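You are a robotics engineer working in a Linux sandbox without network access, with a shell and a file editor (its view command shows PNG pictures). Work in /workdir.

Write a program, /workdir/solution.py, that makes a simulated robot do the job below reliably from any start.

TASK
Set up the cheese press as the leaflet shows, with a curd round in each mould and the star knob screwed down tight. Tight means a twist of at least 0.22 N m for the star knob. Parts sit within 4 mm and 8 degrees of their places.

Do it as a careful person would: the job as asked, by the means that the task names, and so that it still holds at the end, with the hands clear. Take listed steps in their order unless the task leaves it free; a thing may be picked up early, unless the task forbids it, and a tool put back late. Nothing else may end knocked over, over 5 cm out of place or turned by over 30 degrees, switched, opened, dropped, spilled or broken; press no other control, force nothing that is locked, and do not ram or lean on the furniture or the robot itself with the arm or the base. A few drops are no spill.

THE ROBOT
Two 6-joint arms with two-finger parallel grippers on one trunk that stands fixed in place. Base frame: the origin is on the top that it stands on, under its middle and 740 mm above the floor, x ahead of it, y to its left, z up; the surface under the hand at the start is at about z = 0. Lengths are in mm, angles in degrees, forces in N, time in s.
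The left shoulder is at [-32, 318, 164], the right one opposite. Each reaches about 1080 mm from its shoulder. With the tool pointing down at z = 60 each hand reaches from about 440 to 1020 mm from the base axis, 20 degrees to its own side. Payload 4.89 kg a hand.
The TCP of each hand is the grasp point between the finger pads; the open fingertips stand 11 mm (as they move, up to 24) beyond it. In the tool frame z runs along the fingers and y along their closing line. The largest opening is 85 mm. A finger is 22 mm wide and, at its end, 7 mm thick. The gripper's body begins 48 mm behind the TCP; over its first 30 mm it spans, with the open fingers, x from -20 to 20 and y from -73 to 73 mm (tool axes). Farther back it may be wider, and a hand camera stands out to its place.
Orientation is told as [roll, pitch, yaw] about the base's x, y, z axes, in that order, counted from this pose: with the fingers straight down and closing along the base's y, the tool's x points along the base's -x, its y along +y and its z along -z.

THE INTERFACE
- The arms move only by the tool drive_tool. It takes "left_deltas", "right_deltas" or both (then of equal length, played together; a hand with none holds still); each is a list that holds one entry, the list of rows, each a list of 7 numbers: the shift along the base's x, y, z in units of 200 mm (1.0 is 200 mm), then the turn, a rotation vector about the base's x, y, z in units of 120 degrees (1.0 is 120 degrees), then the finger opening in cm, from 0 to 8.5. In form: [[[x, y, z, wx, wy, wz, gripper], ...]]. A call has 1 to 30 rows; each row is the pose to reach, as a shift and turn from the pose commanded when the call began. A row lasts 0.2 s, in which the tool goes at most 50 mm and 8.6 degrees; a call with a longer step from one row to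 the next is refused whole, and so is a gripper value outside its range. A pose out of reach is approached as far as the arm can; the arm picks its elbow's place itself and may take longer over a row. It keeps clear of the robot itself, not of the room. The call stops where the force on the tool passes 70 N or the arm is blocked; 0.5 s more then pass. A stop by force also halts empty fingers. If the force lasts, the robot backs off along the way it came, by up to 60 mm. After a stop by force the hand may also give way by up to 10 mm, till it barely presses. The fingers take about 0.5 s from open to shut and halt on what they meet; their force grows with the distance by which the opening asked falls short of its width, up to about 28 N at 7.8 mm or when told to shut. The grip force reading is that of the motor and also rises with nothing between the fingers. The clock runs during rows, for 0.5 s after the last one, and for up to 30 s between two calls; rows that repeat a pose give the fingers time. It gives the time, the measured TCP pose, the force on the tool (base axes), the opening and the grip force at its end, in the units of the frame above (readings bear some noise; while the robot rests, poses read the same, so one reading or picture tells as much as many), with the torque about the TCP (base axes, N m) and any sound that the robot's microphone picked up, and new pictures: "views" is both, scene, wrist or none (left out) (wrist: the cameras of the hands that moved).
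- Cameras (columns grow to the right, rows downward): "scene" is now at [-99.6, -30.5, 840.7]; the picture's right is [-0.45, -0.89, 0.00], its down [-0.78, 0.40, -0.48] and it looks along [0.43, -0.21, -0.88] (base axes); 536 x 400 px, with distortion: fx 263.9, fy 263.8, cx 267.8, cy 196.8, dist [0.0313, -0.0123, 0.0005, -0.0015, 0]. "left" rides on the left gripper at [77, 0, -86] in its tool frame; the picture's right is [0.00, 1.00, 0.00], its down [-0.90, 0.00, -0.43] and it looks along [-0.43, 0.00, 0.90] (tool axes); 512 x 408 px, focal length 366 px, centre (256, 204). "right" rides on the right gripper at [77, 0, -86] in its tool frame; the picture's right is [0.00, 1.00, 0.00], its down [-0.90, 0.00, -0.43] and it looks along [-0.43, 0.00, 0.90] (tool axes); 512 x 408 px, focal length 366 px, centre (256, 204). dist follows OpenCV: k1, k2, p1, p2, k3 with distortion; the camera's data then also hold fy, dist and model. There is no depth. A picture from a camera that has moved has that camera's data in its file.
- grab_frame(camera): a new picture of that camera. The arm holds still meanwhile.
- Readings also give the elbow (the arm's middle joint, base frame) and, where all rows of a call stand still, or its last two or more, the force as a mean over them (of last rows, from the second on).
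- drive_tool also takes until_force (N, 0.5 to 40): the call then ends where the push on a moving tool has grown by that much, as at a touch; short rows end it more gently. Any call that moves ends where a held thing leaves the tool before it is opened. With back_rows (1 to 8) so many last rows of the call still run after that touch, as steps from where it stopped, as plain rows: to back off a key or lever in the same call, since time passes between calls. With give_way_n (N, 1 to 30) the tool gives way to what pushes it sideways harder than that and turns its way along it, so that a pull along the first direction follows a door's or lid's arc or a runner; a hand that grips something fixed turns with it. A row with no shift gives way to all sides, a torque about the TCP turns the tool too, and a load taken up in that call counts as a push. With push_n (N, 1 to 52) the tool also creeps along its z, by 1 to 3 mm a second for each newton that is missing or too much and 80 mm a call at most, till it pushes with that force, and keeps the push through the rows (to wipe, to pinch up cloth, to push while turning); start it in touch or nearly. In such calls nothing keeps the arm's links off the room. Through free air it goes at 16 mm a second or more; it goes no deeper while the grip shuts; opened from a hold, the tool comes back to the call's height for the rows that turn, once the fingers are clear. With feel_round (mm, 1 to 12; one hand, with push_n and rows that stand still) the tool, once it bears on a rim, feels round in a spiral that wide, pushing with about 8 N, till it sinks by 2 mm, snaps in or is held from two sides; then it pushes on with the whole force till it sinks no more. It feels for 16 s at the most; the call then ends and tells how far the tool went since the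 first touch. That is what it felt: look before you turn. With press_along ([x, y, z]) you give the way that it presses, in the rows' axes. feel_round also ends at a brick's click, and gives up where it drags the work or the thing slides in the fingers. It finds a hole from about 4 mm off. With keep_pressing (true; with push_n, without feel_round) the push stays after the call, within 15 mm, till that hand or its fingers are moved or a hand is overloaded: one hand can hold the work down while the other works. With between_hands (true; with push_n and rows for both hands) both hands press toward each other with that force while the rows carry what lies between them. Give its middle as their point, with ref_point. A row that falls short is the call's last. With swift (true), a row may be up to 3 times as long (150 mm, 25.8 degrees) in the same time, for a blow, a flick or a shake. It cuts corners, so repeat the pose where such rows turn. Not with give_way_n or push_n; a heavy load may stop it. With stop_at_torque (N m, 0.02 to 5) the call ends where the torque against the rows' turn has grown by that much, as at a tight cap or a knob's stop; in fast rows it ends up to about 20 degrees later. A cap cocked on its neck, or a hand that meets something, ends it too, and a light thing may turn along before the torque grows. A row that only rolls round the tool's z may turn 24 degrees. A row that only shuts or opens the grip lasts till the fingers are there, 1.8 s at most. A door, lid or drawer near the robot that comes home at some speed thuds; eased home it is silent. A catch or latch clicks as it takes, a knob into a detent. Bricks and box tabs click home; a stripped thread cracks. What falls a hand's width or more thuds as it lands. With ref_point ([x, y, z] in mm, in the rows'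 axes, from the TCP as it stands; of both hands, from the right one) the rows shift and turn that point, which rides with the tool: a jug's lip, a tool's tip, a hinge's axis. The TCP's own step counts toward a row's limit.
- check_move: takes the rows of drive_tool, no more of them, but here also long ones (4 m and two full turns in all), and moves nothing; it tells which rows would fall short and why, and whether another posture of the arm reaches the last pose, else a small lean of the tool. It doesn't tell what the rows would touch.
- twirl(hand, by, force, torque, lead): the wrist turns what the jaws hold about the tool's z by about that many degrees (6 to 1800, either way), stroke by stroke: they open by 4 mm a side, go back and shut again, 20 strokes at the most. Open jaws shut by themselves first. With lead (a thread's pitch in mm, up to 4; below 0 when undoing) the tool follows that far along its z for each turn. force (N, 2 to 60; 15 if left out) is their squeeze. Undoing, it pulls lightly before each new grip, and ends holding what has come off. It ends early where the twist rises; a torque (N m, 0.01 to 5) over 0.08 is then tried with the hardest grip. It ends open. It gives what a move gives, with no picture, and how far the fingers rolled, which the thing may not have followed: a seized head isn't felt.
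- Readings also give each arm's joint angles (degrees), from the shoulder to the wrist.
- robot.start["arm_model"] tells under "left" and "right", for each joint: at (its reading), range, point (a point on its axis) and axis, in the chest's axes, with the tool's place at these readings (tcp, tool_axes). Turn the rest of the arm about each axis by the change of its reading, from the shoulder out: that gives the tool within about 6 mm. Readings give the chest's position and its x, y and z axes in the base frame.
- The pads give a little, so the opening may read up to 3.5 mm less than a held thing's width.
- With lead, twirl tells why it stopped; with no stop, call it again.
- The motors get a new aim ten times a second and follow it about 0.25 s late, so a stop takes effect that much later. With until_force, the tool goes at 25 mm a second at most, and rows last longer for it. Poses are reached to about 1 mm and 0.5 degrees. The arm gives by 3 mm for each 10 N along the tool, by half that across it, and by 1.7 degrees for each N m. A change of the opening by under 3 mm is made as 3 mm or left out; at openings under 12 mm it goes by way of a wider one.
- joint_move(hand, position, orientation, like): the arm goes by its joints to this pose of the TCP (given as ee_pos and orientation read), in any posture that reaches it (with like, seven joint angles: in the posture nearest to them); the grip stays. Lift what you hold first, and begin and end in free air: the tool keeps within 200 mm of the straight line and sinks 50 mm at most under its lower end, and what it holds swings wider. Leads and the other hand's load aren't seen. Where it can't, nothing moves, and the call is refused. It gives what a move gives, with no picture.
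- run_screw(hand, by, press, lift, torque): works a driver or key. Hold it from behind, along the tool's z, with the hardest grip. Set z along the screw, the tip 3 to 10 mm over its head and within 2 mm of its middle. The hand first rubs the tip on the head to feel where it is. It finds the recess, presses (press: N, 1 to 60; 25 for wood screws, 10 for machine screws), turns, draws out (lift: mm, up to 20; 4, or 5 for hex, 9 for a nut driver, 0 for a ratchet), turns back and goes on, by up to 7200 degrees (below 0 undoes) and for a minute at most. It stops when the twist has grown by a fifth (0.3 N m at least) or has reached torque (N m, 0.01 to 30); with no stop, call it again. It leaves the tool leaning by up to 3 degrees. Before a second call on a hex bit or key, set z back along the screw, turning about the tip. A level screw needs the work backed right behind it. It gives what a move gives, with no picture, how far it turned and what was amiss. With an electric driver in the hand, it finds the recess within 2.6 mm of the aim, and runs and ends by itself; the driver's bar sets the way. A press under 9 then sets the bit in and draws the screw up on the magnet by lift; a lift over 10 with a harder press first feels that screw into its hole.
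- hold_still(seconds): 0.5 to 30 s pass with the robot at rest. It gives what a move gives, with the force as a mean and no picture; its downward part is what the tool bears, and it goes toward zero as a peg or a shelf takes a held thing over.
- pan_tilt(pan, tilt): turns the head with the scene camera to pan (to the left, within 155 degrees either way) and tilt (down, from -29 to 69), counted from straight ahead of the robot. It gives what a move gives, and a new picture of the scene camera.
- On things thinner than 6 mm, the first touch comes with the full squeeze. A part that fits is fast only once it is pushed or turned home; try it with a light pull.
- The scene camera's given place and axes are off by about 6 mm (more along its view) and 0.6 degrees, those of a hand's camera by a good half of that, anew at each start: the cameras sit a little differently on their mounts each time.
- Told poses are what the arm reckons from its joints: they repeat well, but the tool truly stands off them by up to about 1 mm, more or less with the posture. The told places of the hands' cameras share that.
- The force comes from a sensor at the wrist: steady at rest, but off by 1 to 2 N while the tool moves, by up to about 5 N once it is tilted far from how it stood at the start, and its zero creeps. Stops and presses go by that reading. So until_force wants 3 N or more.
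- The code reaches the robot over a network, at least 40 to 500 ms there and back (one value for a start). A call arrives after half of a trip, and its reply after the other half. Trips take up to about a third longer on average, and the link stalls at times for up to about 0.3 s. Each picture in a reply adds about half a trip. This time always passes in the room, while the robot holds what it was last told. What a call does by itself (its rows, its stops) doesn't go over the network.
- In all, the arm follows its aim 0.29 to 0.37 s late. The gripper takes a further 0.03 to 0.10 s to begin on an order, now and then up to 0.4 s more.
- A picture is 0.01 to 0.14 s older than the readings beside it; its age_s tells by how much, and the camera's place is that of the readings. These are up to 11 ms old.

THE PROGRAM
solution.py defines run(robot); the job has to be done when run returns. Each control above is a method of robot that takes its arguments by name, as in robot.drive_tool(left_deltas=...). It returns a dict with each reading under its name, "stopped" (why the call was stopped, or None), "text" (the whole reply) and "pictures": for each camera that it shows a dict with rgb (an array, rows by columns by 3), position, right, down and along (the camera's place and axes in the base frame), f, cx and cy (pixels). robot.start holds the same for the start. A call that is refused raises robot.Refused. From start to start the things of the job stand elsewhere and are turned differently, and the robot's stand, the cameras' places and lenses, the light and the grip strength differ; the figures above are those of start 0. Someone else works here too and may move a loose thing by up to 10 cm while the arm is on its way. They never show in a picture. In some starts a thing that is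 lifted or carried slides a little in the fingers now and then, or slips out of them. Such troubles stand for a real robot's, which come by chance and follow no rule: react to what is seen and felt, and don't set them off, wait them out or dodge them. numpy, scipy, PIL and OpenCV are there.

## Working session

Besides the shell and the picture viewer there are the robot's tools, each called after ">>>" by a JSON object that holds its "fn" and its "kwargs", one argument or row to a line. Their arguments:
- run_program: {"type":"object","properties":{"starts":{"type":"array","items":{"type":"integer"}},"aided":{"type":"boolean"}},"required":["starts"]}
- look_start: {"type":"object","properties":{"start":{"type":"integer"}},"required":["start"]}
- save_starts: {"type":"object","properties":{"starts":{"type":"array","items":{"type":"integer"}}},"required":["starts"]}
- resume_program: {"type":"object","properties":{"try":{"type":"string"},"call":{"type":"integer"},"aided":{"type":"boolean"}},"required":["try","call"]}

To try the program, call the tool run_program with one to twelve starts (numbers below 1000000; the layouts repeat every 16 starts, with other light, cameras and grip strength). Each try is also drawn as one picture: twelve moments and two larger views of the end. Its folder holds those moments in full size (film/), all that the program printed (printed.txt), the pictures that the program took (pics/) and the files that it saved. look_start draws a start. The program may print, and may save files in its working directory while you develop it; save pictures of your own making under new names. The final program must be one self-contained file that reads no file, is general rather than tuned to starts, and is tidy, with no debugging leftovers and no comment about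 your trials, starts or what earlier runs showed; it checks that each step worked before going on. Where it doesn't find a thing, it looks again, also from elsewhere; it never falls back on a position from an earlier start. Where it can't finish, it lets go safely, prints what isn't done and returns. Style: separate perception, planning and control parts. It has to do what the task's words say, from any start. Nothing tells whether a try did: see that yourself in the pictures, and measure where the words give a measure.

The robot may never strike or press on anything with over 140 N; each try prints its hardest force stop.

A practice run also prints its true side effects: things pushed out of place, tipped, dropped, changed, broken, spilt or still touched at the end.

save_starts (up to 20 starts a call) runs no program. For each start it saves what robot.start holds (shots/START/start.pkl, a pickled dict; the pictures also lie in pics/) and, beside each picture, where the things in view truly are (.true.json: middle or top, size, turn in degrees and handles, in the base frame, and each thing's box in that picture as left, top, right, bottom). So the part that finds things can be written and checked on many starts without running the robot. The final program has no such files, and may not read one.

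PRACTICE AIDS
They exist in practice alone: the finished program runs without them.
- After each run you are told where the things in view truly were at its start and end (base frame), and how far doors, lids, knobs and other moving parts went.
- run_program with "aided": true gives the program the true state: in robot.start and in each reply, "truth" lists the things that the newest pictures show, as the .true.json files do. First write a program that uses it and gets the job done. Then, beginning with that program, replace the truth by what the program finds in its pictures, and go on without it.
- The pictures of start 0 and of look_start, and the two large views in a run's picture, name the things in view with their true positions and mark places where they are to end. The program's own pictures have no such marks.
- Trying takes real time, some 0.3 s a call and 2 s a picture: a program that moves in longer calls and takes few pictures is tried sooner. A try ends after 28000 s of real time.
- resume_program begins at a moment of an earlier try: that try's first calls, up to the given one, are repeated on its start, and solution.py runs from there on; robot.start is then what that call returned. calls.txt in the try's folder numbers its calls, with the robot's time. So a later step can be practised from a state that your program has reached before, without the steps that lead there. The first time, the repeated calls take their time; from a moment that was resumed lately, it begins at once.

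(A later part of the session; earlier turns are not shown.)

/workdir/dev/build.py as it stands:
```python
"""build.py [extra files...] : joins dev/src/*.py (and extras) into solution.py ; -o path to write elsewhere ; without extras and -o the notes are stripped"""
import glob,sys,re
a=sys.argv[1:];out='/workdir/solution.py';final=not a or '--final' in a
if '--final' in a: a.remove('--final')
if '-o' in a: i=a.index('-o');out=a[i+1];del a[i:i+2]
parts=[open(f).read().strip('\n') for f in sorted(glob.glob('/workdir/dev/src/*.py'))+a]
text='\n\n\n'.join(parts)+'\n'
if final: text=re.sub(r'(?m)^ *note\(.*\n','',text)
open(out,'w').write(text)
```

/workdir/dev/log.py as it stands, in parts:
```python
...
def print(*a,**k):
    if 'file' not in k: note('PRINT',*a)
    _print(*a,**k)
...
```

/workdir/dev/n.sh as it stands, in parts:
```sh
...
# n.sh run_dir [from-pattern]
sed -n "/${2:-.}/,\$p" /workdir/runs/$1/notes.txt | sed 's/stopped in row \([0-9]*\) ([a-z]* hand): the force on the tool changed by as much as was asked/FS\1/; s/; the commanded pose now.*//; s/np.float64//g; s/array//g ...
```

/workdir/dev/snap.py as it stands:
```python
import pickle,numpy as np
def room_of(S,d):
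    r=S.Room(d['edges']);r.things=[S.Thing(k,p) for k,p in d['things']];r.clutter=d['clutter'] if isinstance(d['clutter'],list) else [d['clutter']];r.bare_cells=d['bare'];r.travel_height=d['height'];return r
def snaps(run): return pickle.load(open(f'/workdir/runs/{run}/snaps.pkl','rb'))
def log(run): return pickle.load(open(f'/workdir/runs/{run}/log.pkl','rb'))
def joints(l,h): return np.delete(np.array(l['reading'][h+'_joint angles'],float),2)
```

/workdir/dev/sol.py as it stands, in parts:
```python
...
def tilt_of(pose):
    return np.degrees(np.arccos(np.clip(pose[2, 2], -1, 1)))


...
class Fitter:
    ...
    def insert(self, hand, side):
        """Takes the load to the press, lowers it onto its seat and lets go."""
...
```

```bash
cd /workdir/dev; cat src/16_stock.py
```

```text
# =============================================================================
# PERCEPTION: taking stock of the table and keeping track of things
# =============================================================================

INVENTORY = {  # how many there are and the least score to believe in one; large things come first
    "leaflet": (1, 0.3), "base": (1, 0.35), "pan": (1, 0.3), "board": (1, 0.3), "slate": (1, 0.28), "bar": (1, 0.35),
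    "mould": (2, 0.35), "follower": (2, 0.25), "curd": (2, 0.25), "knob": (1, 0.19), "washer": (1, 0.25),
    "spring": (1, 0.12)}
MOUNT_SPREAD = np.array([4.0, 4.0, 4.0, 0.5, 0.5, 0.5])
COARSE_TO_FINE = (12, 9, 7, 5, 4, 3, 2, 2, 2)
GOOD_SPRING_SHARE, GOOD_SHARE, SURE_SHARE = 0.38, 0.45, 0.7
CLUTTER_HEIGHT = 120.0
# Where edges lie side by side, as on a rim, a fit may hold on to the wrong one. So it is also begun with these shifts.
ALL_ROUND = [shift(*2.8 * turn(z=bearing)[:3, 0]) for bearing in range(0, 360, 60)]


class TableMap:
    """A grid over the table that tells where the views show it bare and where they show something on it."""
    PITCH = 10.0

    def __init__(self, room, views):
        steps = np.arange(-1300.0, 1301.0, self.PITCH)
        self.cells = at_height(np.dstack(np.meshgrid(steps, steps)), 0.0)
        self.on_table = room.within_edges(self.cells).min(axis=-1) > 10
        self.views, self.shown = views, [self.where(view.shows) for view in views]
        self.bare = np.any([ndimage.binary_erosion(shown & self.where(view.bare), np.ones((3, 3)))
                            for view, shown in zip(views, self.shown)], axis=0)
        self.busy = np.any(self.shown, axis=0) & ~self.bare

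    def where(self, test, among=None):
        result = (self.on_table if among is None else among).copy()
        result[result] = test(self.cells[result])
        return result

    def busy_region(self, spacing):
        busy = self.cells[self.busy][:, :2]
        if not len(busy):
            return busy
        cells = lattice(*(np.arange(low, high, spacing) for low, high in zip(busy.min(axis=0), busy.max(axis=0))))
        return cells[np.isfinite(cKDTree(busy).query(cells, distance_upper_bound=0.8 * self.PITCH)[0])]

    def open_cells(self):
        """A coarse choice of the cells that lie well within bare stretches."""
        return self.cells[::3, ::3][ndimage.binary_erosion(self.bare, iterations=4)[::3, ::3]][:, :2]

    def clutter(self, things):
        """Heaps of points round whatever stands there that is none of the things. Wide ones are taken to be tall."""
        strange = np.zeros_like(self.busy)
        for view, shown in zip(self.views, self.shown):
            left, eye = shown & self.busy, view.pose[:3, 3]
            for thing in things:
                left &= ~self.where(lambda cells: hidden(eye, cells, thing.pose, SHAPES[thing.kind], 12.0), left)
            strange |= left
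        labels, count = ndimage.label(ndimage.binary_opening(strange, np.ones((4, 4))))
        heaps = []
        for label in range(1, count + 1):
            patch = self.cells[labels == label][:, :2]
            height = np.clip(1.3 * np.ptp(patch, axis=0).max(), CLUTTER_HEIGHT, LEAFLET_RIDGE[2])
            heaps.append(np.vstack([at_height(patch, z) for z in np.linspace(15, height, 7)]))
        return heaps


def may_prop(thing):
    """Whether a thing has level tops that another may come to rest on."""
    return thing.kind != "leaflet" and not is_lying(thing)


def resting_spread(thing, others):
    """How far a thing at rest may be from its pose. Across the edge of another thing it may lean."""
    tilt = tilt_of(thing.pose)
    step = min(15.0, tilt / 2, abs(tilt - LYING_TILT.get(thing.kind, 0.0)) / 2)
    for other in others if thing.kind in STEPS else ():
        if other is not thing and may_prop(other):
            foot = SHAPES[other.kind][0]
            gaps = plan_distance(moved(inverse(other.pose), thing.points()), foot)
            if gaps.min() < (1 if other.kind in SUPPORTS else -1) and gaps.max() > 0:
                step = max(step, 6.0, min(other.pose[2, 3] + foot[6], 24.0))
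    rise, lean = max(0.4, step / 3), max(0.05, step)
    if is_lying(thing):
        return np.array([rise, 4.0, 4.0, max(6.0, lean), lean, 0.01])
    return np.array([4.0, 4.0, rise, lean, lean, 4.0 * (thing.kind in SYMMETRY) + 0.01])


def in_line_with(thing, pose, eye):
    """A thing with the axes and height of another pose, where it seems to be at the same place from an eye."""
    middle, sight = Thing(thing.kind, pose).middle, eye - thing.middle
    return Thing(thing.kind, shift(*(thing.middle - middle + sight / sight[2] * (middle - thing.middle)[2])) @ pose)


def tumbled(thing, eye):
    """A round thing with its axis in all directions."""
    return [in_line_with(thing, grounded(thing.kind, turn(z=yaw) @ turn(y=tilt)), eye)
            for tilt in range(30, 91 if thing.kind in REVERSIBLE else 181, 30)
            for yaw in np.linspace(0, 360, max(1, round(12 * np.sin(np.radians(tilt)))), endpoint=False)]


def propped_up(thing, others, eye):
    """A thing as it would lie on the low things under it or near by."""
    pose, points = standing(*thing.pose[:2, 3], 0.0, yaw_of(thing.pose)), SKINS[thing.kind]
    sole = points[points[:, 2] < 1.5] * (1, 1, 0)
    heights = np.zeros(len(sole))
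    for other in others:
        for slab in SHAPES[other.kind] if may_prop(other) else ():
            top = other.pose[2, 3] + slab[6]
            if top < 60:
                under = plan_distance(moved(inverse(other.pose) @ pose, sole), slab) < 3
                heights[under] = np.maximum(heights[under], top)
    slope_x, slope_y, z = linprog(UP, -(sole + UP), -heights, bounds=(None, None)).x
    return in_line_with(thing, pose @ shift(z=z) @ turn(*np.degrees(np.arctan([slope_y, -slope_x]))), eye)


def wire_image(view, place):
    """An image that is near one where thin bright lines lie side by side, as a spring's wires do at a place."""
    size = 2 * round(3 * view.lens.focal / np.linalg.norm(view.pose[:3, 3] - place)) + 1
    kernel = cv2.getStructuringElement(cv2.MORPH_ELLIPSE, (size, size))
    lines = cv2.morphologyEx(view.colours[..., 0] + view.colours[..., 2], cv2.MORPH_TOPHAT, kernel) ** 2
    return cv2.morphologyEx(lines / (lines + 0.25 ** 2), cv2.MORPH_CLOSE, kernel)


def wire_patch(spring, views, others, height):
    """Points round a spring at a height above the ground that the views show, and which of them show wires."""
    points = top_face(np.array(disc(45, 0, height)), 1.0) + on_ground(spring.middle[None, :2], others)
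    seen = np.array([view.shows(points) for view in views])
    wires = [sample(wire_image(view, spring.middle), view.pixels(points)) for view in views]
    return points[seen.any(axis=0)], ((wires * seen).sum(axis=0) > 0.65 * seen.sum(axis=0))[seen.any(axis=0)]


def centre_on_wires(spring, views, others):
    """Moves a lying spring onto the patch of wires near it, as its many edges are no safe guide."""
    rest = ATTITUDES["spring"][1].rest
    views = [view for view in views if unit(view.pose[:3, 3] - spring.middle)[2] > 0.55]
    if not views:
        return
    points, wires = wire_patch(spring, views, others, rest[2, 3])
    for _ in range(4):
        patch = points[wires & (np.linalg.norm(points - spring.middle, axis=1) < 20), :2]
        if len(patch) > 180:
            x, y = np.linalg.eigh(np.cov(patch.T))[1][:, 1]
            spring.pose = standing(*on_ground(patch.mean(axis=0)[None], others)[0], np.degrees(np.arctan2(y, x))) @ rest


def wire_share(spring, view, others):
    """How well a spring's outline and the patch of wires in a view cover each other."""
    points, wires = wire_patch(spring, [view], others, 0.0)
    covered = hidden(view.pose[:3, 3], points, spring.pose, SHAPES["spring"], -0.7)
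    return (covered & wires).sum() / ((covered | wires).sum() + 1)


def settle(thing, views, others):
    """Fits a thing at rest to views, without letting it sink into the table. Gives the share of its edges found."""
    spread = resting_spread(thing, others)
    share = fit([thing], [spread], views, others, COARSE_TO_FINE)[0]
    if spread[2] > 1:
        thing.pose = shift(z=max(0.0, -thing.points()[:, 2].min())) @ thing.pose
        share = fit([thing], [np.minimum(spread, (4, 4, 0.6, 2, 2, 4))], views, others, COARSE_TO_FINE[3:])[0]
    if thing.kind == "spring":
        if is_lying(thing):
            centre_on_wires(thing, views, others)
        share = (share + max(wire_share(thing, view, others) for view in views)) / 2
    return share


def calibrate(views, things):
    """Fits the things and one camera's place on its hand together. Gives that place."""
    sharp = [thing for thing in things if thing.kind not in ("leaflet", "spring") and not is_lying(thing)]
    if sharp:
        fit(sharp, [resting_spread(thing, things) for thing in sharp], views, things, COARSE_TO_FINE, MOUNT_SPREAD)
    return views[0].mount


def take_stock(room, views, overviews=()):
    """Adds to the room the things that it lacks and that the views show."""
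    table = TableMap(room, views)
    for kind, (count, least) in INVENTORY.items():
        if len(room.all(kind)) < count:
            chosen = [*views, *(overviews if kind == "leaflet" else ())]
            found = search(kind, chosen, table.busy_region(spacing_for(kind)), room.things, count)
            found = [(score * room.trust(thing), thing) for score, thing in found]
            for score, thing in sorted(found, key=lambda pair: -pair[0]):
                gaps = [np.linalg.norm(thing.middle - other.middle) for other in room.all(kind)]
                if score > least and len(gaps) < count and min(gaps, default=np.inf) > elbow_room(kind):
                    room.add(aligned(thing, chosen) if kind == "leaflet" else thing)
    return table


def square_round(thing, half):
    return lattice(*[np.arange(-half, half + 0.1, spacing_for(thing.kind))] * 2) + thing.middle[:2]


def locate(thing, views, things, reach=130.0):
    """Fits a thing to the views, at its last place or else at likely ones near it. Tells whether it was found."""
    others = [other for other in things if other is not thing]

    def fitted(guess, bonus=0.0):
        share = settle(guess, views, others)
        return share + bonus, share, guess

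    def best():
        return max(results, key=lambda result: result[0])

    results, eye = [fitted(Thing(thing.kind, thing.pose))], np.mean([view.pose[:3, 3] for view in views], axis=0)
    if best()[1] < SURE_SHARE or is_lying(thing):
        found = search(thing.kind, views, square_round(thing, reach), others)[:4]
        results += [fitted(guess, score / 2) for score, guess in found if score > 0.8 * INVENTORY[thing.kind][1]]
    merit, share, guess = best()
    if share < SURE_SHARE and thing.kind in LYING_TILT and thing.kind != "spring":
        tries = sorted(map(fitted, tumbled(guess, eye)), key=lambda result: -result[0])
        tries = [fitted(tried, merit - share - 0.08) for _, _, tried in tries[:4]]
        results += [result for result in tries if result[1] > SURE_SHARE - 0.1]
    for _ in range(2):
        merit, share, guess = best()
        if share < SURE_SHARE + 0.08 and thing.kind in STEPS and not is_lying(guess):
            propped = propped_up(guess, others, eye)
            if np.abs(propped.points() - guess.points()).max() > 2:
                results.append(fitted(propped, merit - share - 0.03))
    merit, share, guess = best()
    if share < SURE_SHARE + 0.12 and thing.kind != "spring":
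        results += [fitted(Thing(thing.kind, start @ guess.pose), merit - share - 0.04) for start in ALL_ROUND]
    _, share, guess = best()
    note("locate", thing.kind, [np.round(result[:2], 2).tolist() for result in results])
    if share < (GOOD_SPRING_SHARE if thing.kind == "spring" else GOOD_SHARE):
        return False
    thing.pose = nearest_twin(guess, thing.pose)
    return True


def is_still_there(thing, view, things):
    """Whether a close view shows a thing at its pose."""
    probe, others = Thing(thing.kind, thing.pose), [other for other in things if other is not thing]
    share = fit([probe], [resting_spread(probe, others)], [view], others, (8, 6, 4, 3, 3, 3))[0]
    if thing.kind == "spring" and is_lying(thing):
        centre_on_wires(probe, [view], others)
    note("down", round(share, 2), (probe.middle - thing.middle))
    aside = np.cross(probe.middle - thing.middle, unit(view.pose[:3, 3] - thing.middle))
    return share > 0.35 and np.linalg.norm(aside) < 5


def colour_share(thing, view, others):
    """How much of a thing's top has the right colour in a view."""
    points = moved(thing.pose, np.vstack([top_face(slab, 2.0, 2.0) for slab in SHAPES[thing.kind]]) + 0.3 * UP)
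    seen = view.shows(points)
    for other in [thing, *others]:
        seen &= ~hidden(view.pose[:3, 3], points, other.pose, SHAPES[other.kind])
    return colour_likeness(sample(view.colours, view.pixels(points[seen])), thing.kind).sum() / (seen.sum() + 10)


def fit_upright(kind, poses, spread, views, others, reaches):
    """The best fit of a thing, as a share of edges and the thing, from some poses and from all round them."""
    things = [Thing(kind, start @ pose) for start in [np.eye(4), *ALL_ROUND] for pose in poses]
    shares = np.array([fit([thing], [spread], views, others, reaches)[0] for thing in things])
    best = np.argmax(shares + 0.05 * (np.arange(len(things)) < len(poses)))
    return shares[best], things[best]


def seated_part(kind, seat, views, things):
    """The part that the views show on a seat, or None. Within a mould, edges are unsure and the colour decides."""
    poses = [seat @ turn(z=yaw) for yaw in (range(0, 60, 10) if kind == "knob" else (0,))]
    share, part = fit_upright(kind, poses, upright_spread(kind, 2.0, 0.7, 0.5), views, things, COARSE_TO_FINE[2:])
    note("placed", len(views), round(share, 2), (part.pose - seat)[:3, 3], turn_between(seat, part.pose), [round(float(colour_share(part, view, things)), 2) for view in views])
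    if kind in ("curd", "follower"):
        present = share > 0.35 and max(colour_share(part, view, things) for view in views) > 0.5
    else:
        present = share > 0.6
    if not present or np.linalg.norm((part.pose - seat)[:3, 3]) > 6:
        return None
    return Thing(kind, standing(*part.pose[:2, 3], seat[2, 3], yaw_of(part.pose)))


def nearest_twin(thing, pose):
    """Of the poses in which a thing looks the same, the one nearest to a given pose. If it lies, its y is level."""
    own = thing.pose
    if thing.kind in REVERSIBLE and own[:3, 2] @ (UP + 0.2 * pose[:3, 2]) < 0:
        own = own @ end_for_end(thing.kind)
    if is_lying(Thing(thing.kind, own)):
        return own @ turn(z=np.degrees(np.arctan2(-own[2, 1], -own[2, 0])))
    yaw = yaw_of(inverse(own) @ pose)
    return own @ turn(z=yaw - (wrapped(yaw, SYMMETRY[thing.kind]) if thing.kind in SYMMETRY else 0))


def upright_spread(kind, aside, along, lean):
    """How far a thing may be off: across its axis, along it, and in its lean and its turn."""
    return np.array([aside, aside, along, lean, lean, 2.0 * (kind in SYMMETRY) + 0.01])


def place_in_hand(load, view):
    """Fits a held thing to its hand's view. Gives the share of its edges found, and its pose in tool axes.

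    It is taken to have slid only where that fits clearly better.
    """
    squashed = view.tool @ np.diag([1, (view.opening + 0.5) / 48 if load.kind == "curd" else 1, 1, 1])

    firm, loose = upright_spread(load.kind, 2.0, 0.1, 0.1), upright_spread(load.kind, 2.0, 2.5, 3.0)
    loose[3:5] *= 0.1 + 0.9 * np.abs(load.pose[1, :2])  # it can only swing about the closing line

    def fitted(guess, spread, handicap, reaches=COARSE_TO_FINE):
        thing = Thing(load.kind, squashed @ guess)
        return fit([thing], [spread], [view], (), reaches)[0] - handicap, inverse(squashed) @ thing.pose

    wary = 0.1 * (load.kind == "spring")  # one coil looks like the next
    results = [fitted(load.pose, spread, handicap, reaches) for reaches in (COARSE_TO_FINE[3:], COARSE_TO_FINE)
               for spread, handicap in ((firm, 0.0), (loose, 0.1 + wary))]
    shifts = lattice([0, -3, 3], [0, -2, 2], [0, 3, 6])[1:]
    results += [fitted(shift(x, y) @ load.pose @ shift(z=-sunk), 0.6 * loose, 0.06 + 1.5 * wary, COARSE_TO_FINE[3:])
                for x, y, sunk in (shifts if max(share for share, _ in results) < 0.65 else shifts[:2])]
    pinch = shift(z=finger_reach(view.opening) - 6)
    for enough, handicap, slides in ((0.55, 0.15, lattice([0, 5, 10], [0, -8, 8, -18, 18])[1:]),
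                                     (0.35, 0.25, lattice([0, 4], np.r_[-83:-25:7, 27:85:7]))):
        if max(share for share, _ in results) < enough:
            results += [fitted(pinch @ turn(y=swing) @ inverse(pinch) @ load.pose @ shift(z=-sunk), loose, handicap)
                        for sunk, swing in slides]
    share, pose = max(results, key=lambda result: result[0])
    note("held", [round(float(r[0]), 2) for r in results[:4]], len(results), round(share, 2), (pose - load.pose)[:3, 3], turn_between(load.pose, pose), view.opening)
    return share, pose
```

```bash
cd /workdir/dev; export OMP_NUM_THREADS=1 OPENBLAS_NUM_THREADS=1; python3 v.py 052_start112:314,320,323,347; cat src/05_shapes.py
```

```text
# =============================================================================
# SHAPES: each is a set of upright slabs (x, y, half length, half width, radius, bottom, top, bore radius)
# =============================================================================

def disc(radius, bottom, top, x=0.0, y=0.0, bore=0.0):
    return [x, y, 0.0, 0.0, radius, bottom, top, bore]


def block(half_x, half_y, bottom, top, x=0.0, y=0.0):
    return [x, y, half_x, half_y, 0.0, bottom, top, 0.0]


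def leaflet_slabs(count=10):
    """A stepped block round the leaflet and its prop."""
    levels = np.linspace(0, LEAFLET_RIDGE[2], count + 1)
    fronts, backs = (np.linspace(y, LEAFLET_RIDGE[1], count + 1) for y in (LEAFLET_FOOT[1], -LEAFLET_FOOT[1]))
    return [block(LEAFLET_FOOT[0], (back - front) / 2, bottom, top, y=(back + front) / 2)
            for front, back, bottom, top in zip(fronts, backs, levels, levels[1:])]


LEAFLET_FOOT, LEAFLET_RIDGE = np.array([210.0, -98.0, 0.0]), np.array([210.0, 56.0, 265.0])
SEAT_OFFSET = 52.0
POST_TOP = 181.0
SHAPES = {kind: np.array(slabs) for kind, slabs in {
    "base": [block(125, 65, 0, 24), disc(5, 24, POST_TOP - 2), disc(4, 24, POST_TOP)]
            + [disc(3.5, 24, 34, x, y) for x in (-66, 66) for y in (-52, 52)],
    "pan": [block(99, 45, 0, 3), disc(9.7, 3, 24, bore=5.75)]
           + [disc(33, 3, 12, x, bore=32) for x in (-SEAT_OFFSET, SEAT_OFFSET)]
           + [disc(32.5, 3, 9.5, x, bore=30) for x in (-SEAT_OFFSET, SEAT_OFFSET)]
           + [block(100, 1.15, 0, 19.5, y=y) for y in (-44.85, 44.85)]
           + [block(1.15, 46, 0, 19.5, x=x) for x in (-98.85, 98.85)],
    "mould": [disc(29, 0, 56, bore=26.2), disc(28, 0, 4)],
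    "curd": [disc(24, 3, 43), disc(21.3, 0, 46)],
    "follower": [disc(25, 1, 10.7), disc(12, 10.7, 33.5), disc(5, 33.5, 49), disc(2.5, 35, 52)],
    "bar": [block(80, 17, 0, 16), disc(8, 0, 16, bore=5.75)]
           + [disc(8, 0, 16, x, bore=6.25) for x in (-SEAT_OFFSET, SEAT_OFFSET)],
    "spring": [disc(9.7, 0, 29, bore=7.5)],
    "washer": [disc(13.8, 0, 8.7, bore=6.5)],
    "knob": [disc(21, 8, 22, bore=5.5), disc(11, 0, 8, bore=5.5)]
            + [disc(5, 8, 22, 20.5 * np.cos(a), 20.5 * np.sin(a)) for a in np.arange(6) * np.pi / 3],
    "slate": [block(85, 40, 0, 6)],
    "board": [block(90, 35, 0, 7.5)] + [disc(5, 7.5, 28, x) for x in (-60, 0, 60)],
    "leaflet": leaflet_slabs(),
}.items()}
EDGE_SPACING = {kind: np.clip((slabs[:, 2] + slabs[:, 4]).max() / 12, 1.2, 4.0) for kind, slabs in SHAPES.items()}


def finger_reach(opening):
    """How far the fingertips stand beyond the TCP."""
    link = 57.15
    return 24.4 - link + np.sqrt(link ** 2 - (opening / 2 - 5.7) ** 2)


def hand_slabs(narrow, wide=None):
    """The hand in tool axes, with all the room that the fingers sweep between two openings."""
    wide = narrow if wide is None else wide
    tip, inner, outer = finger_reach(narrow), narrow / 2, wide / 2
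    slabs = [block(20, 68, -96, -47), disc(38, -200, -94), block(12, 17, -121, -80, x=-42),
             block(17, 13, -118, -80, x=81), block(16, 8, -124, -98, x=52)]
    for side in (-1, 1):
        for half_x, near, far, back, front in ((11, inner, outer + 7.5, tip - 38, tip),
                                               (10, inner + 5, outer + 14, tip - 46, tip - 6),
                                               (17, inner + 1, outer + 31, -50, tip - 42)):
            slabs.append(block(half_x, (far - near) / 2, back, front, y=side * (far + near) / 2))
    return np.array(slabs)


FINGER_SLABS = slice(5, None)


def slab_distance(points, slabs):
    """Signed distance of points from the nearest of the slabs."""
    p = points[..., None, :]
    dx, dy = np.abs(p[..., 0] - slabs[:, 0]) - slabs[:, 2], np.abs(p[..., 1] - slabs[:, 1]) - slabs[:, 3]
    aside = np.hypot(np.maximum(dx, 0), np.maximum(dy, 0)) + np.minimum(np.maximum(dx, dy), 0) - slabs[:, 4]
    above = np.maximum(slabs[:, 5] - p[..., 2], p[..., 2] - slabs[:, 6])
    outside = np.hypot(np.maximum(aside, 0), np.maximum(above, 0))
    return (outside + np.minimum(np.maximum(aside, above), 0)).min(axis=-1)


def plan_distance(points, slab):
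    """Signed distance of points from a slab's outline, seen from above."""
    return slab_distance(points, np.array([[*slab[:5], -1e4, 1e4]]))


def outline(slab, spacing):
    """Points round a slab's outline, seen from above, and their outward normals."""
    x, y, half_x, half_y, radius = slab[:5]
    if radius:
        count = 4 * max(2, int(np.ceil(np.pi * radius / 2 / spacing)))
        angle = np.arange(count) * 2 * np.pi / count
        normals = np.stack([np.cos(angle), np.sin(angle)], axis=1)
        return radius * normals + (x, y), normals
    points, normals = [], []
    for normal, across, along in (((1, 0), half_x, half_y), ((0, 1), half_y, half_x),
                                  ((-1, 0), half_x, half_y), ((0, -1), half_y, half_x)):
        steps = np.linspace(-along, along, int(np.ceil(2 * along / spacing)) + 1)
        points.append(across * np.array(normal) + steps[:, None] * (-normal[1], normal[0]))
        normals.append(np.tile(normal, (len(steps), 1)))
    return np.vstack(points) + (x, y), np.vstack(normals).astype(float)


def at_height(points, z):
    return np.concatenate([points, np.broadcast_to(z, points.shape[:-1])[..., None]], axis=-1)


def lattice(*axes):
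    return np.stack(np.meshgrid(*axes, indexing="ij"), axis=-1).reshape(-1, len(axes))


def top_face(slab, spacing, inset=0.0):
    """A grid of points on a slab's top, so far inside its outline."""
    steps = [np.arange(-(half // spacing), half // spacing + 1) * spacing for half in slab[2:4] + slab[4]]
    points = at_height(lattice(*steps) + slab[:2], slab[6])
    return points[plan_distance(points, slab) <= -inset]


def skin(slabs, spacing=6.0):
    """Points all over the sides and tops of slabs."""
    points = []
    for slab in np.array(slabs):
        levels = np.linspace(slab[5], slab[6], int(np.ceil((slab[6] - slab[5]) / (2 * spacing))) + 1)
        points += [at_height(outline(slab, spacing)[0], z) for z in levels] + [top_face(slab, 1.7 * spacing)]
    return np.vstack(points)


SKINS = {kind: skin(slabs, 12.0 if kind == "leaflet" else 6.0) for kind, slabs in SHAPES.items()}
MAST_FOOT = np.array([disc(46, 0, 48), block(32, 30, 48, 90), block(90, 27, 88, 106, x=-15), disc(30, 88, 114, -78)])
MAST_SKIN = skin(MAST_FOOT)
MAST_CAPSULES = (np.array([[0.0, 0.0, 100.0], [-130.0, 0.0, 830.0]]),
                 np.array([[-160.0, 0.0, 780.0], [-130.0, 0.0, 900.0]]), np.array([19.0, 110.0]))


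class Thing:
    """Something on the table. Its pose is that of the middle of its underside."""

    def __init__(self, kind, pose):
        self.kind, self.pose = kind, pose

    @property
    def middle(self):
        return moved(self.pose, UP * SKINS[self.kind][:, 2].max() / 2)

    def points(self):
        return moved(self.pose, SKINS[self.kind])

    def capsule(self):
        """The ends and the radius of a capsule that holds it."""
        points = SKINS[self.kind]
        low, high = points.min(axis=0), points.max(axis=0)
        half = np.array([high[0] - high[1] / 2, 0, 0]) * (high[0] > 2 * high[1])
        centre = (low + high) / 2
        radius = np.linalg.norm(points - centre - np.clip(points - centre, -half, half), axis=1).max()
        return moved(self.pose, centre - half), moved(self.pose, centre + half), radius


LYING_TILT = {"spring": 90.0, "curd": 90.0, "mould": 90.0, "follower": 117.5}
REVERSIBLE = ("spring", "curd")


def is_lying(thing):
    return tilt_of(thing.pose) > 45


def is_tipped(thing):
    return thing.kind in LYING_TILT and tilt_of(thing.pose) > 20


def end_for_end(kind):
    return shift(z=SHAPES[kind][:, 6].max()) @ turn(x=180)


def grounded(kind, axes):
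    """The pose in which a thing with some axes touches the table, with its middle over the origin."""
    thing = Thing(kind, shift(*-axes[:3, 3]) @ axes)
    return shift(*-thing.middle[:2], -thing.points()[:, 2].min()) @ thing.pose
```

View /workdir/view/a.png

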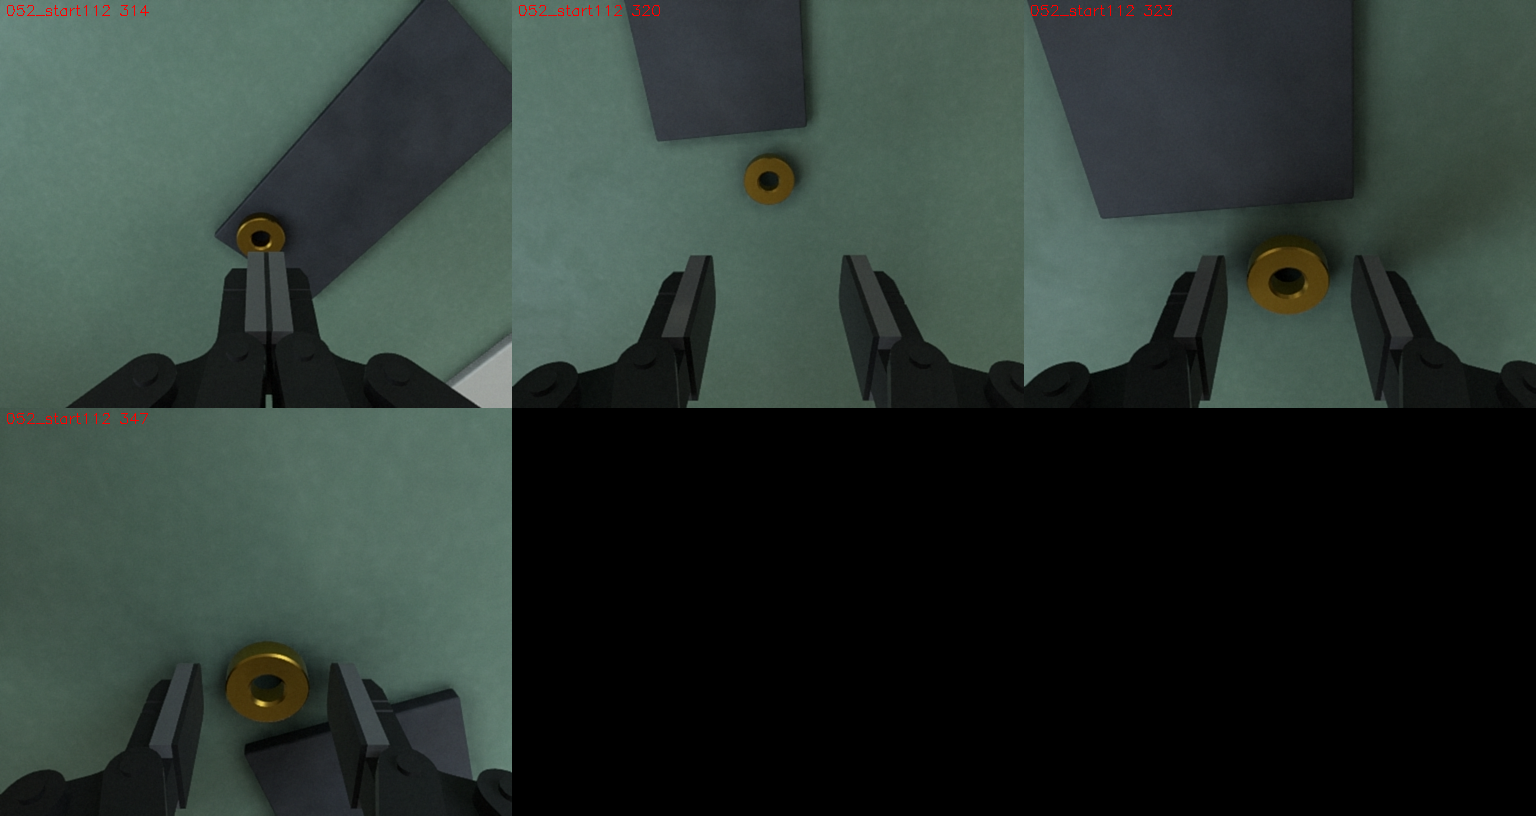

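```bash
cd /workdir/dev; cat src/25_room.py; cat t45.py t46.py
```

```text
# =============================================================================
# PLANNING: the room, and routes through it
# =============================================================================

HIGH_TRAVEL, LOW_TRAVEL = 290.0, 70.0
SAG = 0.15
FOOT_COLLARS = np.array([disc(106, 56, 230, *foot[:2]) for foot in FOOT.values()])


def snag_depth(tool, out, load):
    """How far a load on a straight way out gets into the space round an arm's foot, where it may catch."""
    points = moved(tool, load.points()) + np.linspace(0.0, 1.0, 16)[:, None, None] * out
    return -slab_distance(points, FOOT_COLLARS).min(initial=0.0)


class Room:
    """What is known of the surroundings: the table's edges, the things on it and other clutter."""

    def __init__(self, edges):
        self.edges = edges
        self.things, self.mistakes = [], []
        self.clutter = [self.far_strip()]
        self.bare_cells = np.zeros((0, 2))
        self.travel_height = HIGH_TRAVEL

    def far_strip(self):
        """Points over the table's far side. Tall things are assumed there until the table has been mapped."""
        far = np.argmin(self.edges[:, 2] + np.roll(self.edges[:, 2], 2) - self.edges[:, 0])
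        points = at_height(lattice(*[np.arange(-1300.0, 1301.0, 20.0)] * 2), CLUTTER_HEIGHT)
        insets = self.within_edges(points)
        return points[(insets.min(axis=1) > 0) & (insets[:, far] < 230)]

    def add(self, thing):
        """Enters a thing, in place of any clutter that it accounts for."""
        self.things.append(thing)
        self.clutter = [heap for heap in self.clutter if np.linalg.norm((heap.mean(axis=0) - thing.middle)[:2]) > 40
                        or thing.kind == "leaflet"]

    def trust(self, thing):
        """How much a sighting counts, given how often such a thing turned out not to be at that place."""
        return 0.6 ** sum(mistake.kind == thing.kind and np.linalg.norm(mistake.middle - thing.middle) < 40
                          for mistake in self.mistakes)

    def all(self, kind):
        return [thing for thing in self.things if thing.kind == kind]

    def obstacles(self, without=()):
        points = [thing.points() for thing in self.things if thing not in without]
        return cKDTree(np.vstack([*points, *self.clutter, MAST_SKIN]))

    def within_edges(self, points):
        return self.edges[:, 2] - points[..., :2] @ self.edges[:, :2].T

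    def wall_margins(self, arm):
        """An arm's margins to a wall assumed at each edge of the table; behind the robot it is assumed farther out."""
        centres, radii = spheres(some(arm, slice(1, None)))
        return (self.within_edges(centres) - radii[:, None]).min(axis=1) + 300 * (self.edges[:, 0] < -0.3) - 35

    def floor(self, points):
        """The least height for free travel; beyond the table there may be furniture."""
        return np.where(self.within_edges(points).min(axis=-1) > -60, self.travel_height, HIGH_TRAVEL)


class Space:
    """Where one arm may go. Its methods give margins in mm; below zero a posture is ruled out."""

    def __init__(self, room, hand, without=(), other_joints=None):
        self.room, self.hand = room, hand
        self.obstacles, self.leeway = room.obstacles(without), 0.0
        self.other_arm = None if other_joints is None else arm_capsules(OTHER[hand], other_joints)

    def margins(self, arm, bulky, own_gap):
        """Margins of an arm's capsules, of which only the bulky ones are compared with things on the table."""
        margins = [body_gaps(self.hand, arm) - own_gap, capsule_gaps(some(arm, slice(2, None)), MAST_CAPSULES) - 14,
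                   (self.room.wall_margins(arm) + self.leeway).min(axis=1)]
        if self.other_arm is not None:
            margins.append(capsule_gaps(some(arm, slice(1, None)), self.other_arm) - 32)
        centres, radii = spheres(some(arm, bulky))
        gaps = self.obstacles.query(centres, distance_upper_bound=120.0)[0] - radii
        margins += [gaps.min(axis=1) - 10, (centres[..., 2] - radii).min(axis=1) - 15]
        return np.min(margins, axis=0).clip(None, 30)

    def travel_margins(self, joints, opening=WIDE_OPEN, load=None):
        """Margins for moving freely, well above the loose things."""
        joints = np.atleast_2d(joints)
        reachable = np.isfinite(joints).all(axis=1)
        arm = arm_capsules(self.hand, np.nan_to_num(joints), opening, load)
        ones, others, radii = some(arm, slice(4, None))
        heights = np.min([ends[..., 2] - radii - self.room.floor(ends) for ends in (ones, others)], axis=(0, 2))
        return np.where(reachable, np.minimum(self.margins(arm, slice(1, None), own_gap=22.0), heights), -1e3)

    def way_margins(self, joints, opening, load=None):
        """Margins of straight ways, given as rows of postures, that lead from among the things up into free air."""
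        arm = arm_capsules(self.hand, np.nan_to_num(joints).reshape(-1, 6))
        margins = self.margins(arm, slice(1, 7), own_gap=16.0).reshape(len(joints), -1).min(axis=1)
        at_top = self.travel_margins(joints[:, -1], opening, load)
        return np.minimum(margins, 30 + 2 * at_top.clip(None, 0))

    def hand_gap(self, tools, slabs):
        """The least gap, over some poses, between the hand's true shape and what it could come down on."""
        corners = np.vstack([at_height(outline(slab, 50.0)[0], z) for slab in slabs for z in slab[5:7]])
        gap = 30.0
        for tool in tools:
            lowest = moved(tool, corners)[:, 2].min()
            near = self.obstacles.data[self.obstacles.query_ball_point(moved(tool, -85 * UP), 135.0)]
            near = moved(inverse(tool), near[near[:, 2] > lowest - 0.8])
            gap = slab_distance(near, slabs).min(initial=gap) if lowest > 0.5 else -1.0
            if gap < 0:
                break
        return gap

    def load_gap(self, tool, out, load):
        """The least gap between a load and anything else on a straight way out. Its far parts sag and rise late."""
        points, shifts = moved(tool, load.points()), np.linspace(0.07, 1.0, 20)[:, None, None] * out
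        sag = SAG * np.linalg.norm((points - tool[:3, 3])[:, :2], axis=1, keepdims=True)
        points = points + shifts - UP * np.minimum(sag, shifts[..., 2:] - shifts[0, :, 2:])
        gap = self.obstacles.query(points, distance_upper_bound=30.0)[0].min()
        return min(30.0, gap - 0.03 * np.linalg.norm(out[:2]))

    def thing_gap(self, thing):
        """The gap between a thing and anything else but what it stands on."""
        near = self.obstacles.data[self.obstacles.query_ball_point(thing.middle, 150.0)]
        near = near[near[:, 2] > thing.points()[:, 2].min() + 2]
        return slab_distance(moved(inverse(thing.pose), near), SHAPES[thing.kind]).min(initial=30.0)

    def route(self, start, goal, opening=WIDE_OPEN, load=None, caution=0.0):
        """Postures to pass through in straight joint moves, from one posture to another, with a margin to spare.

        An arm that sets out from beyond the table's edge shows that no wall stands so near there.
        """
        self.leeway = -self.room.wall_margins(arm_capsules(self.hand, start, opening, load)).clip(None, 0)
        ends = np.array([start, goal])
        slack = np.minimum(self.travel_margins(ends, opening, load) - caution, 0) - 1

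        def free(one, other):
            joints = np.linspace(one, other, int(joint_distance(one, other) / 15) + 2)
            near_end = joint_distance(joints[:, None], ends) < 150
            return (self.travel_margins(joints, opening, load) >= caution + (near_end * slack).min(axis=1)).all()

        if free(start, goal):
            return ends
        random = np.random.default_rng()
        raised = [joint_angles(self.hand, shift(z=z) @ tool_poses(self.hand, ends)) for z in (50, 100, 170, 250)]
        for count, spread, headings in ((80, 1.0, 0), (0, 0.0, 2), (0, 0.0, 5), (150, 1.5, 3), (400, 2.5, 5)):
            nodes = start + random.uniform(-0.1, 1.1, (count, 1)) * (goal - start)
            folds = folded(np.linspace(start[0], goal[0], headings), np.linspace(start[5], goal[5], min(headings, 3)))
            nodes = np.vstack([nodes + spread * random.normal(size=(count, 4)) @ DETOURS, folds, *raised])
            nodes = nodes[within_limits(nodes, 0.0)]
            nodes = np.vstack([ends, nodes[self.travel_margins(nodes, opening, load) > caution + 4]])
            chain = shortest_chain(nodes, free, patience=100 + 60 * headings)
            if chain is not None:
                return nodes[chain]
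        raise Trouble(f"there is no free way for the {self.hand} arm")


FOLDS = ((0, 90), (-12, 100), (-22, 62), (-24, 90), (-35, 115), (-5, 40))
DETOURS = np.array([[25.0, 0, 0, 0, 0, 0], [0, 16, 0, 16, 0, 0], [0, 0, 18, 18, 0, 0], [0, 0, 0, 0, 0, 40]])


def folded(headings, rolls):
    """Postures with the hand drawn in and high, pointing down."""
    return np.reshape([[heading, lean, bend, lean + bend, 90.0, roll]
                       for heading in headings for roll in rolls for lean, bend in FOLDS], (-1, 6))


def joint_distance(one, other):
    """Roughly how far, in mm, some part of the arm goes between two postures."""
    return np.linalg.norm((one - other) * (13.0, 13.0, 10.0, 6.0, 5.0, 3.0), axis=-1)


def shortest_chain(nodes, free, patience):
    """Indices of a short chain of free steps from the first node to the second; steps are checked on demand."""
    lengths = joint_distance(nodes[:, None], nodes) + 60
    checked = set()
    for _ in range(patience):
        before = dijkstra(lengths, indices=0, return_predecessors=True)[1]
        chain = [1]
        while chain[0] > 0:
            chain.insert(0, before[chain[0]])
        if chain[0] < 0:
            return None
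        steps = [step for step in zip(chain, chain[1:]) if step not in checked]
        for one, other in steps:
            if not free(nodes[one], nodes[other]):
                lengths[one, other] = lengths[other, one] = 0
                break
            checked.add((one, other))
        else:
            return chain
    return None
import sys,snap,numpy as np,sol as S
from sol import *
np.set_printoptions(precision=0,suppress=True,linewidth=200)
def state(run,n):
    l={l['n']:l for l in snap.log(run)}[n];sn=snap.snaps(run);d=sn[max(k for k in sn if k<=n)]
    room=snap.room_of(S,d);old=list(room.things);room.things=[Thing(k,p) for k,p in l['things']]
    press=Press();press.base=room.all('base')[0]
    for key,i in d['parts'].items(): press.parts[key]=min(room.all(key[0]),key=lambda t:np.linalg.norm(t.middle-old[i].middle))
    return room,press,{h:snap.joints(l,h) for h in HANDS}
if __name__=='__main__':
    room,press,post=state(sys.argv[1],int(sys.argv[2]));kind=sys.argv[3]
    t=[t for t in room.all(kind) if t not in press.parts.values()][0];print(t.middle,t.pose[:3,2]*100)
    for hand in HANDS:
        sp=Space(room,hand,[t])
        for g in grasps(kind,is_tipped(t)):
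            load=Thing(kind,inverse(g.pose))
            for i,pose in enumerate(t.pose@twins(t)):
                end=pose@g.pose
                if not (abs(end[2,1])<0.1 and end[2,2]<-0.65): continue
                for out,cost in exits(end,load):
                    tools=np.array([shift(*(s*out))@end for s in WAY_SHARES]);j=joint_angles(hand,tools)
                    if not within_limits(j).all(): continue
                    arm=arm_capsules(hand,j)
                    m1=sp.margins(arm,slice(1,7),own_gap=16.0).min();m2=sp.travel_margins(j[-1],8,load)[0]
                    print(hand,g.tilt,i,out,'J',j[0],'way',round(m1),'body',round(body_gaps(hand,arm).min()),'mast',round(capsule_gaps(some(arm,slice(2,None)),MAST_CAPSULES).min()),'wall',round(room.wall_margins(arm).min()),'top',round(m2),'hand',round(sp.hand_gap(tools,hand_slabs(48,68)),1))
    pl=Planner(room);print([(p.hand,p.grasp.tilt,round(p.merit)) for p in pl.picks(t,post)])
import sys,time
from t45 import *
for a in sys.argv[1:]:
    run,n,kind=a.split(':');room,press,post=state(run,int(n))
    t=[t for t in room.all(kind) if t not in press.parts.values()][0];pl=Planner(room);goal=press.goal(kind,press.sides(kind)[0])
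    print(a,t.middle,[(p.hand,p.grasp.tilt,p.grasp.cost,round(p.pick.merit)) for p in pl.picks(t,post)])
    for way in (pl.direct,pl.staged,pl.pushed):
        t0=time.time();p=way(t,goal,post)
        print('  ',way.__name__,p and (p.hand,round(p.merit),getattr(p,'grasp',None) and (p.grasp.tilt,p.grasp.cost),getattr(p.pick,'push',None),p.goal and p.place.end[:3,3]),round(time.time()-t0,1))
```

```bash
cd /workdir/dev; export OMP_NUM_THREADS=1 OPENBLAS_NUM_THREADS=1; python3 build.py -o sol.py; cat > /tmp/z.py <<'E'
import sys;sys.path.insert(0,'/workdir/dev')
import snap,numpy as np,glob,os
from sol import *
np.set_printoptions(precision=1,suppress=True,linewidth=200)
for run in sys.argv[1:]:
    sn=snap.snaps(run);d=sn[min(sn)]
    print(run,[(k,round(p[2,3],1),round(tilt_of(p),1)) for k,p in d['things'] if k in('washer','slate','board','knob','spring','base','bar')])
E
python3 /tmp/z.py $(cd ../runs; ls -d 052_* 050_start9[0135] 049_*) | sed 's/np.float64//g'; python3 t45.py 052_start112 312 washer | head -8;  python3 t45.py 052_start112 370 knob | awk '$NF>0' | head -20
```

```text
049_start103 [('base', (-0.4), (0.0)), ('board', (-0.1), (0.0)), ('slate', (0.9), (0.0)), ('bar', (0.6), (0.0)), ('knob', (0.0), (0.0)), ('washer', (0.4), (0.0)), ('spring', (0.0), (0.0))]
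049_start108 [('base', (-0.6), (0.0)), ('board', (-0.5), (0.0)), ('slate', (0.6), (0.0)), ('bar', (0.3), (0.0)), ('knob', (0.1), (0.0)), ('washer', (0.4), (0.0)), ('spring', (0.0), (0.0))]
049_start118 [('base', (-0.3), (0.1)), ('board', (-0.1), (0.0)), ('slate', (0.0), (0.0)), ('bar', (0.7), (0.0)), ('knob', (0.2), (0.0)), ('washer', (0.3), (0.0)), ('spring', (0.0), (0.0))]
049_start134 [('base', (-0.4), (0.1)), ('board', (-0.2), (0.0)), ('slate', (0.2), (0.0)), ('bar', (0.8), (0.0)), ('knob', (0.1), (0.0)), ('washer', (0.3), (0.0)), ('spring', (0.0), (0.0))]
049_start82 [('base', (-0.6), (0.0)), ('board', (-0.3), (0.0)), ('slate', (0.4), (0.0)), ('bar', (0.8), (0.0)), ('knob', (5.6), (0.0)), ('washer', (5.7), (0.0)), ('spring', (0.0), (0.0))]
049_start84 [('base', (-0.5), (0.1)), ('board', (-0.1), (0.0)), ('slate', (0.5), (0.0)), ('bar', (0.6), (0.0)), ('knob', (8.4), (2.1)), ('washer', (-0.2), (0.0)), ('spring', (0.0), (0.0))]
049_start85 [('base', (-0.4), (0.1)), ('board', (-0.1), (0.0)), ('slate', (0.9), (0.1)), ('bar', (0.6), (0.0)), ('knob', (-0.4), (0.0)), ('washer', (1.4), (36.7)), ('spring', (0.0), (0.0))]
049_start99 [('base', (-0.3), (0.1)), ('board', (-0.6), (0.0)), ('slate', (0.3), (0.0)), ('bar', (0.8), (0.0)), ('knob', (-0.1), (0.0)), ('washer', (7.8), (0.0)), ('spring', (0.0), (0.0))]
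050_start90 [('base', (-0.8), (0.0)), ('board', (-0.5), (0.0)), ('slate', (0.5), (0.0)), ('bar', (0.1), (0.0)), ('knob', (0.6), (0.0)), ('washer', (-0.0), (0.0)), ('spring', (0.0), (0.0))]
050_start91 [('base', (-0.1), (0.1)), ('board', (-0.1), (0.0)), ('slate', (0.6), (0.0)), ('bar', (0.4), (0.0)), ('knob', (-0.7), (0.0)), ('washer', (0.1), (0.0)), ('spring', (0.0), (0.0))]
050_start93 [('base', (-0.5), (0.1)), ('board', (-0.0), (0.0)), ('slate', (0.6), (0.0)), ('bar', (0.1), (0.0)), ('knob', (7.6), (1.3)), ('washer', (0.2), (0.0)), ('spring', (0.0), (0.0))]
050_start95 [('base', (-0.5), (0.0)), ('board', (-0.4), (0.0)), ('slate', (0.3), (0.0)), ('bar', (0.5), (0.0)), ('knob', (-0.2), (0.0)), ('washer', (-0.3), (0.0)), ('spring', (0.0), (0.0))]
052_start105 [('base', (-0.3), (0.2)), ('board', (0.5), (0.0)), ('slate', (1.3), (0.0)), ('bar', (-0.2), (0.0)), ('knob', (6.3), (8.1)), ('washer', (-0.5), (0.0)), ('spring', (0.0), (0.0))]
052_start107 [('base', (-0.2), (0.1)), ('board', (-0.4), (0.0)), ('slate', (0.6), (0.0)), ('bar', (0.5), (0.0)), ('knob', (-0.2), (0.0)), ('washer', (0.6), (0.0)), ('spring', (0.0), (0.0))]
052_start109 [('base', (-0.3), (0.0)), ('board', (0.1), (0.0)), ('slate', (0.1), (0.1)), ('bar', (0.5), (0.0)), ('knob', (6.8), (2.3)), ('washer', (0.0), (0.0)), ('spring', (0.0), (0.0))]
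052_start110 [('base', (-0.3), (0.0)), ('board', (-0.3), (0.0)), ('slate', (0.1), (0.0)), ('bar', (0.5), (0.0)), ('knob', (-0.5), (0.0)), ('washer', (6.5), (0.0)), ('spring', (9.7), (90.0))]
052_start111 [('base', (-0.5), (0.0)), ('board', (-0.2), (0.0)), ('slate', (0.6), (0.1)), ('bar', (0.5), (0.0)), ('knob', (0.1), (0.0)), ('washer', (0.2), (0.0)), ('spring', (0.0), (0.0))]
052_start112 [('base', (-0.6), (0.0)), ('board', (0.0), (0.0)), ('slate', (0.8), (0.0)), ('bar', (0.3), (0.0)), ('knob', (-1.4), (3.0)), ('washer', (4.1), (0.2)), ('spring', (0.0), (0.0))]
052_start115 [('base', (-0.3), (0.0)), ('board', (-0.7), (0.0)), ('slate', (0.5), (0.0)), ('bar', (0.2), (0.0)), ('knob', (-0.3), (0.0)), ('washer', (8.1), (0.0)), ('spring', (9.7), (90.0))]
052_start81 [('base', (0.3), (0.0)), ('board', (0.1), (0.0)), ('slate', (0.5), (0.1)), ('bar', (-0.4), (0.0)), ('knob', (-0.0), (0.0)), ('washer', (-1.0), (0.0)), ('spring', (0.0), (0.0))]
[ 437. -575.    8.] [ -0.  -0. 100.]
right 0 0 [ 0. -0. 88.] J [-42.   7. 137. 143.  90. -42.] way 3 body 105 mast 285 wall 350 top 3 hand 30.0
right 0 0 [62. -0. 88.] J [-42.   7. 137. 143.  90. -42.] way 3 body 105 mast 274 wall 324 top 5 hand 30.0
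right 0 0 [-62.  -0.  88.] J [-42.   7. 137. 143.  90. -42.] way 3 body 104 mast 246 wall 320 top 3 hand 30.0
right 0 1 [ 0. -0. 88.] J [-42.   7. 137. 143.  90. -57.] way 3 body 104 mast 285 wall 350 top 3 hand 30.0
right 0 1 [60. 16. 88.] J [-42.   7. 137. 143.  90. -57.] way 3 body 104 mast 270 wall 327 top 6 hand 30.0
right 0 1 [-59. -16.  88.] J [-42.   7. 137. 143.  90. -57.] way 3 body 104 mast 262 wall 313 top 4 hand 30.0
right 0 2 [ 0. -0. 88.] J [-42.   7. 137. 143.  90. -72.] way 3 body 108 mast 285 wall 350 top 3 hand 30.0
[ 465. -336.   10.] [ -4.  -3. 100.]
left -15 3 [  0.  -3. 100.] J [  50.   67.   30.   88.   81. -128.] way 30 body 153 mast 132 wall 283 top 12 hand 0.6
left -15 3 [-42.  -4. 100.] J [  50.   67.   30.   88.   81. -128.] way 30 body 152 mast 130 wall 282 top 12 hand 0.6
left 15 0 [  0.  -3. 100.] J [50. 67. 30. 88. 81. 52.] way 30 body 156 mast 132 wall 283 top 12 hand 0.6
left 15 0 [-42.  -4. 100.] J [50. 67. 30. 88. 81. 52.] way 30 body 155 mast 130 wall 282 top 12 hand 0.6
left 15 3 [  0.  -3. 100.] J [  58.   58.   54.  120.  106. -122.] way 30 body 113 mast 112 wall 274 top 12 hand 0.3
left 15 3 [-32.  -4. 100.] J [  58.   58.   54.  120.  106. -122.] way 30 body 113 mast 104 wall 269 top 12 hand 0.3
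left 15 3 [-119.   -7.  100.] J [  58.   58.   54.  120.  106. -122.] way 30 body 110 mast 76 wall 254 top -31 hand 0.3
left 15 3 [ 31.  -2. 100.] J [  58.   58.   54.  120.  106. -122.] way 30 body 113 mast 112 wall 274 top 12 hand 0.3
left 30 3 [  0.  -3. 100.] J [  61.   58.   61.  133.  119. -121.] way -16 body 86 mast 91 wall 264 top 12 hand 3.7
left 30 3 [  4.  -3. 100.] J [  61.   58.   61.  133.  119. -121.] way -16 body 86 mast 91 wall 264 top 12 hand 3.7
right 15 0 [  0.  -3. 100.] J [ -7.  12. 126. 126.  90.  -9.] way 30 body 122 mast 226 wall 362 top 12 hand 0.6
right 15 0 [-42.  -4. 100.] J [ -7.  12. 126. 126.  90.  -9.] way 30 body 121 mast 226 wall 339 top 12 hand 0.6
right 15 0 [ 21.  -2. 100.] J [ -7.  12. 126. 126.  90.  -9.] way 30 body 122 mast 226 wall 362 top 12 hand 0.6
right 15 0 [107.   1. 100.] J [ -7.  12. 126. 126.  90.  -9.] way 30 body 122 mast 224 wall 362 top 12 hand 0.6
right 15 3 [  0.  -3. 100.] J [-11.   7. 149. 173.  85. 168.] way 3 body 102 mast 203 wall 310 top 12 hand 0.3
right 15 3 [-32.  -4. 100.] J [-11.   7. 149. 173.  85. 168.] way 3 body 101 mast 178 wall 289 top 12 hand 0.3
right 15 3 [-119.   -7.  100.] J [-11.   7. 149. 173.  85. 168.] way 3 body 64 mast 118 wall 242 top -31 hand 0.3
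right 30 0 [  0.  -3. 100.] J [ -6.  20. 115. 107.  92.  -8.] way 30 body 120 mast 225 wall 362 top 12 hand 1.3
right 30 0 [-14.  -3. 100.] J [ -6.  20. 115. 107.  92.  -8.] way 30 body 119 mast 225 wall 362 top 12 hand 1.3Traceback (most recent call last):
  File "/workdir/dev/t45.py", line 25, in <module>
    print(hand,g.tilt,i,out,'J',j[0],'way',round(m1),'body',round(body_gaps(hand,arm).min()),'mast',round(capsule_gaps(some(arm,slice(2,None)),MAST_CAPSULES).min()),'wall',round(room.wall_margins(arm).min()),'top',round(m2),'hand',round(sp.hand_gap(tools,hand_slabs(48,68)),1))
    ~~~~~^^^^^^^^^^^^^^^^^^^^^^^^^^^^^^^^^^^^^^^^^^^^^^^^^^^^^^^^^^^^^^^^^^^^^^^^^^^^^^^^^^^^^^^^^^^^^^^^^^^^^^^^^^^^^^^^^^^^^^^^^^^^^^^^^^^^^^^^^^^^^^^^^^^^^^^^^^^^^^^^^^^^^^^^^^^^^^^^^^^^^^^^^^^^^^^^^^^^^^^^^^^^^^^^^^^^^^^^^^^^^^^^^^^^^^^^^^^^^^^^^^^^^^^^^^^^^^^^^^^^^^^^^^^^
BrokenPipeError: [Errno 32] Broken pipe
```

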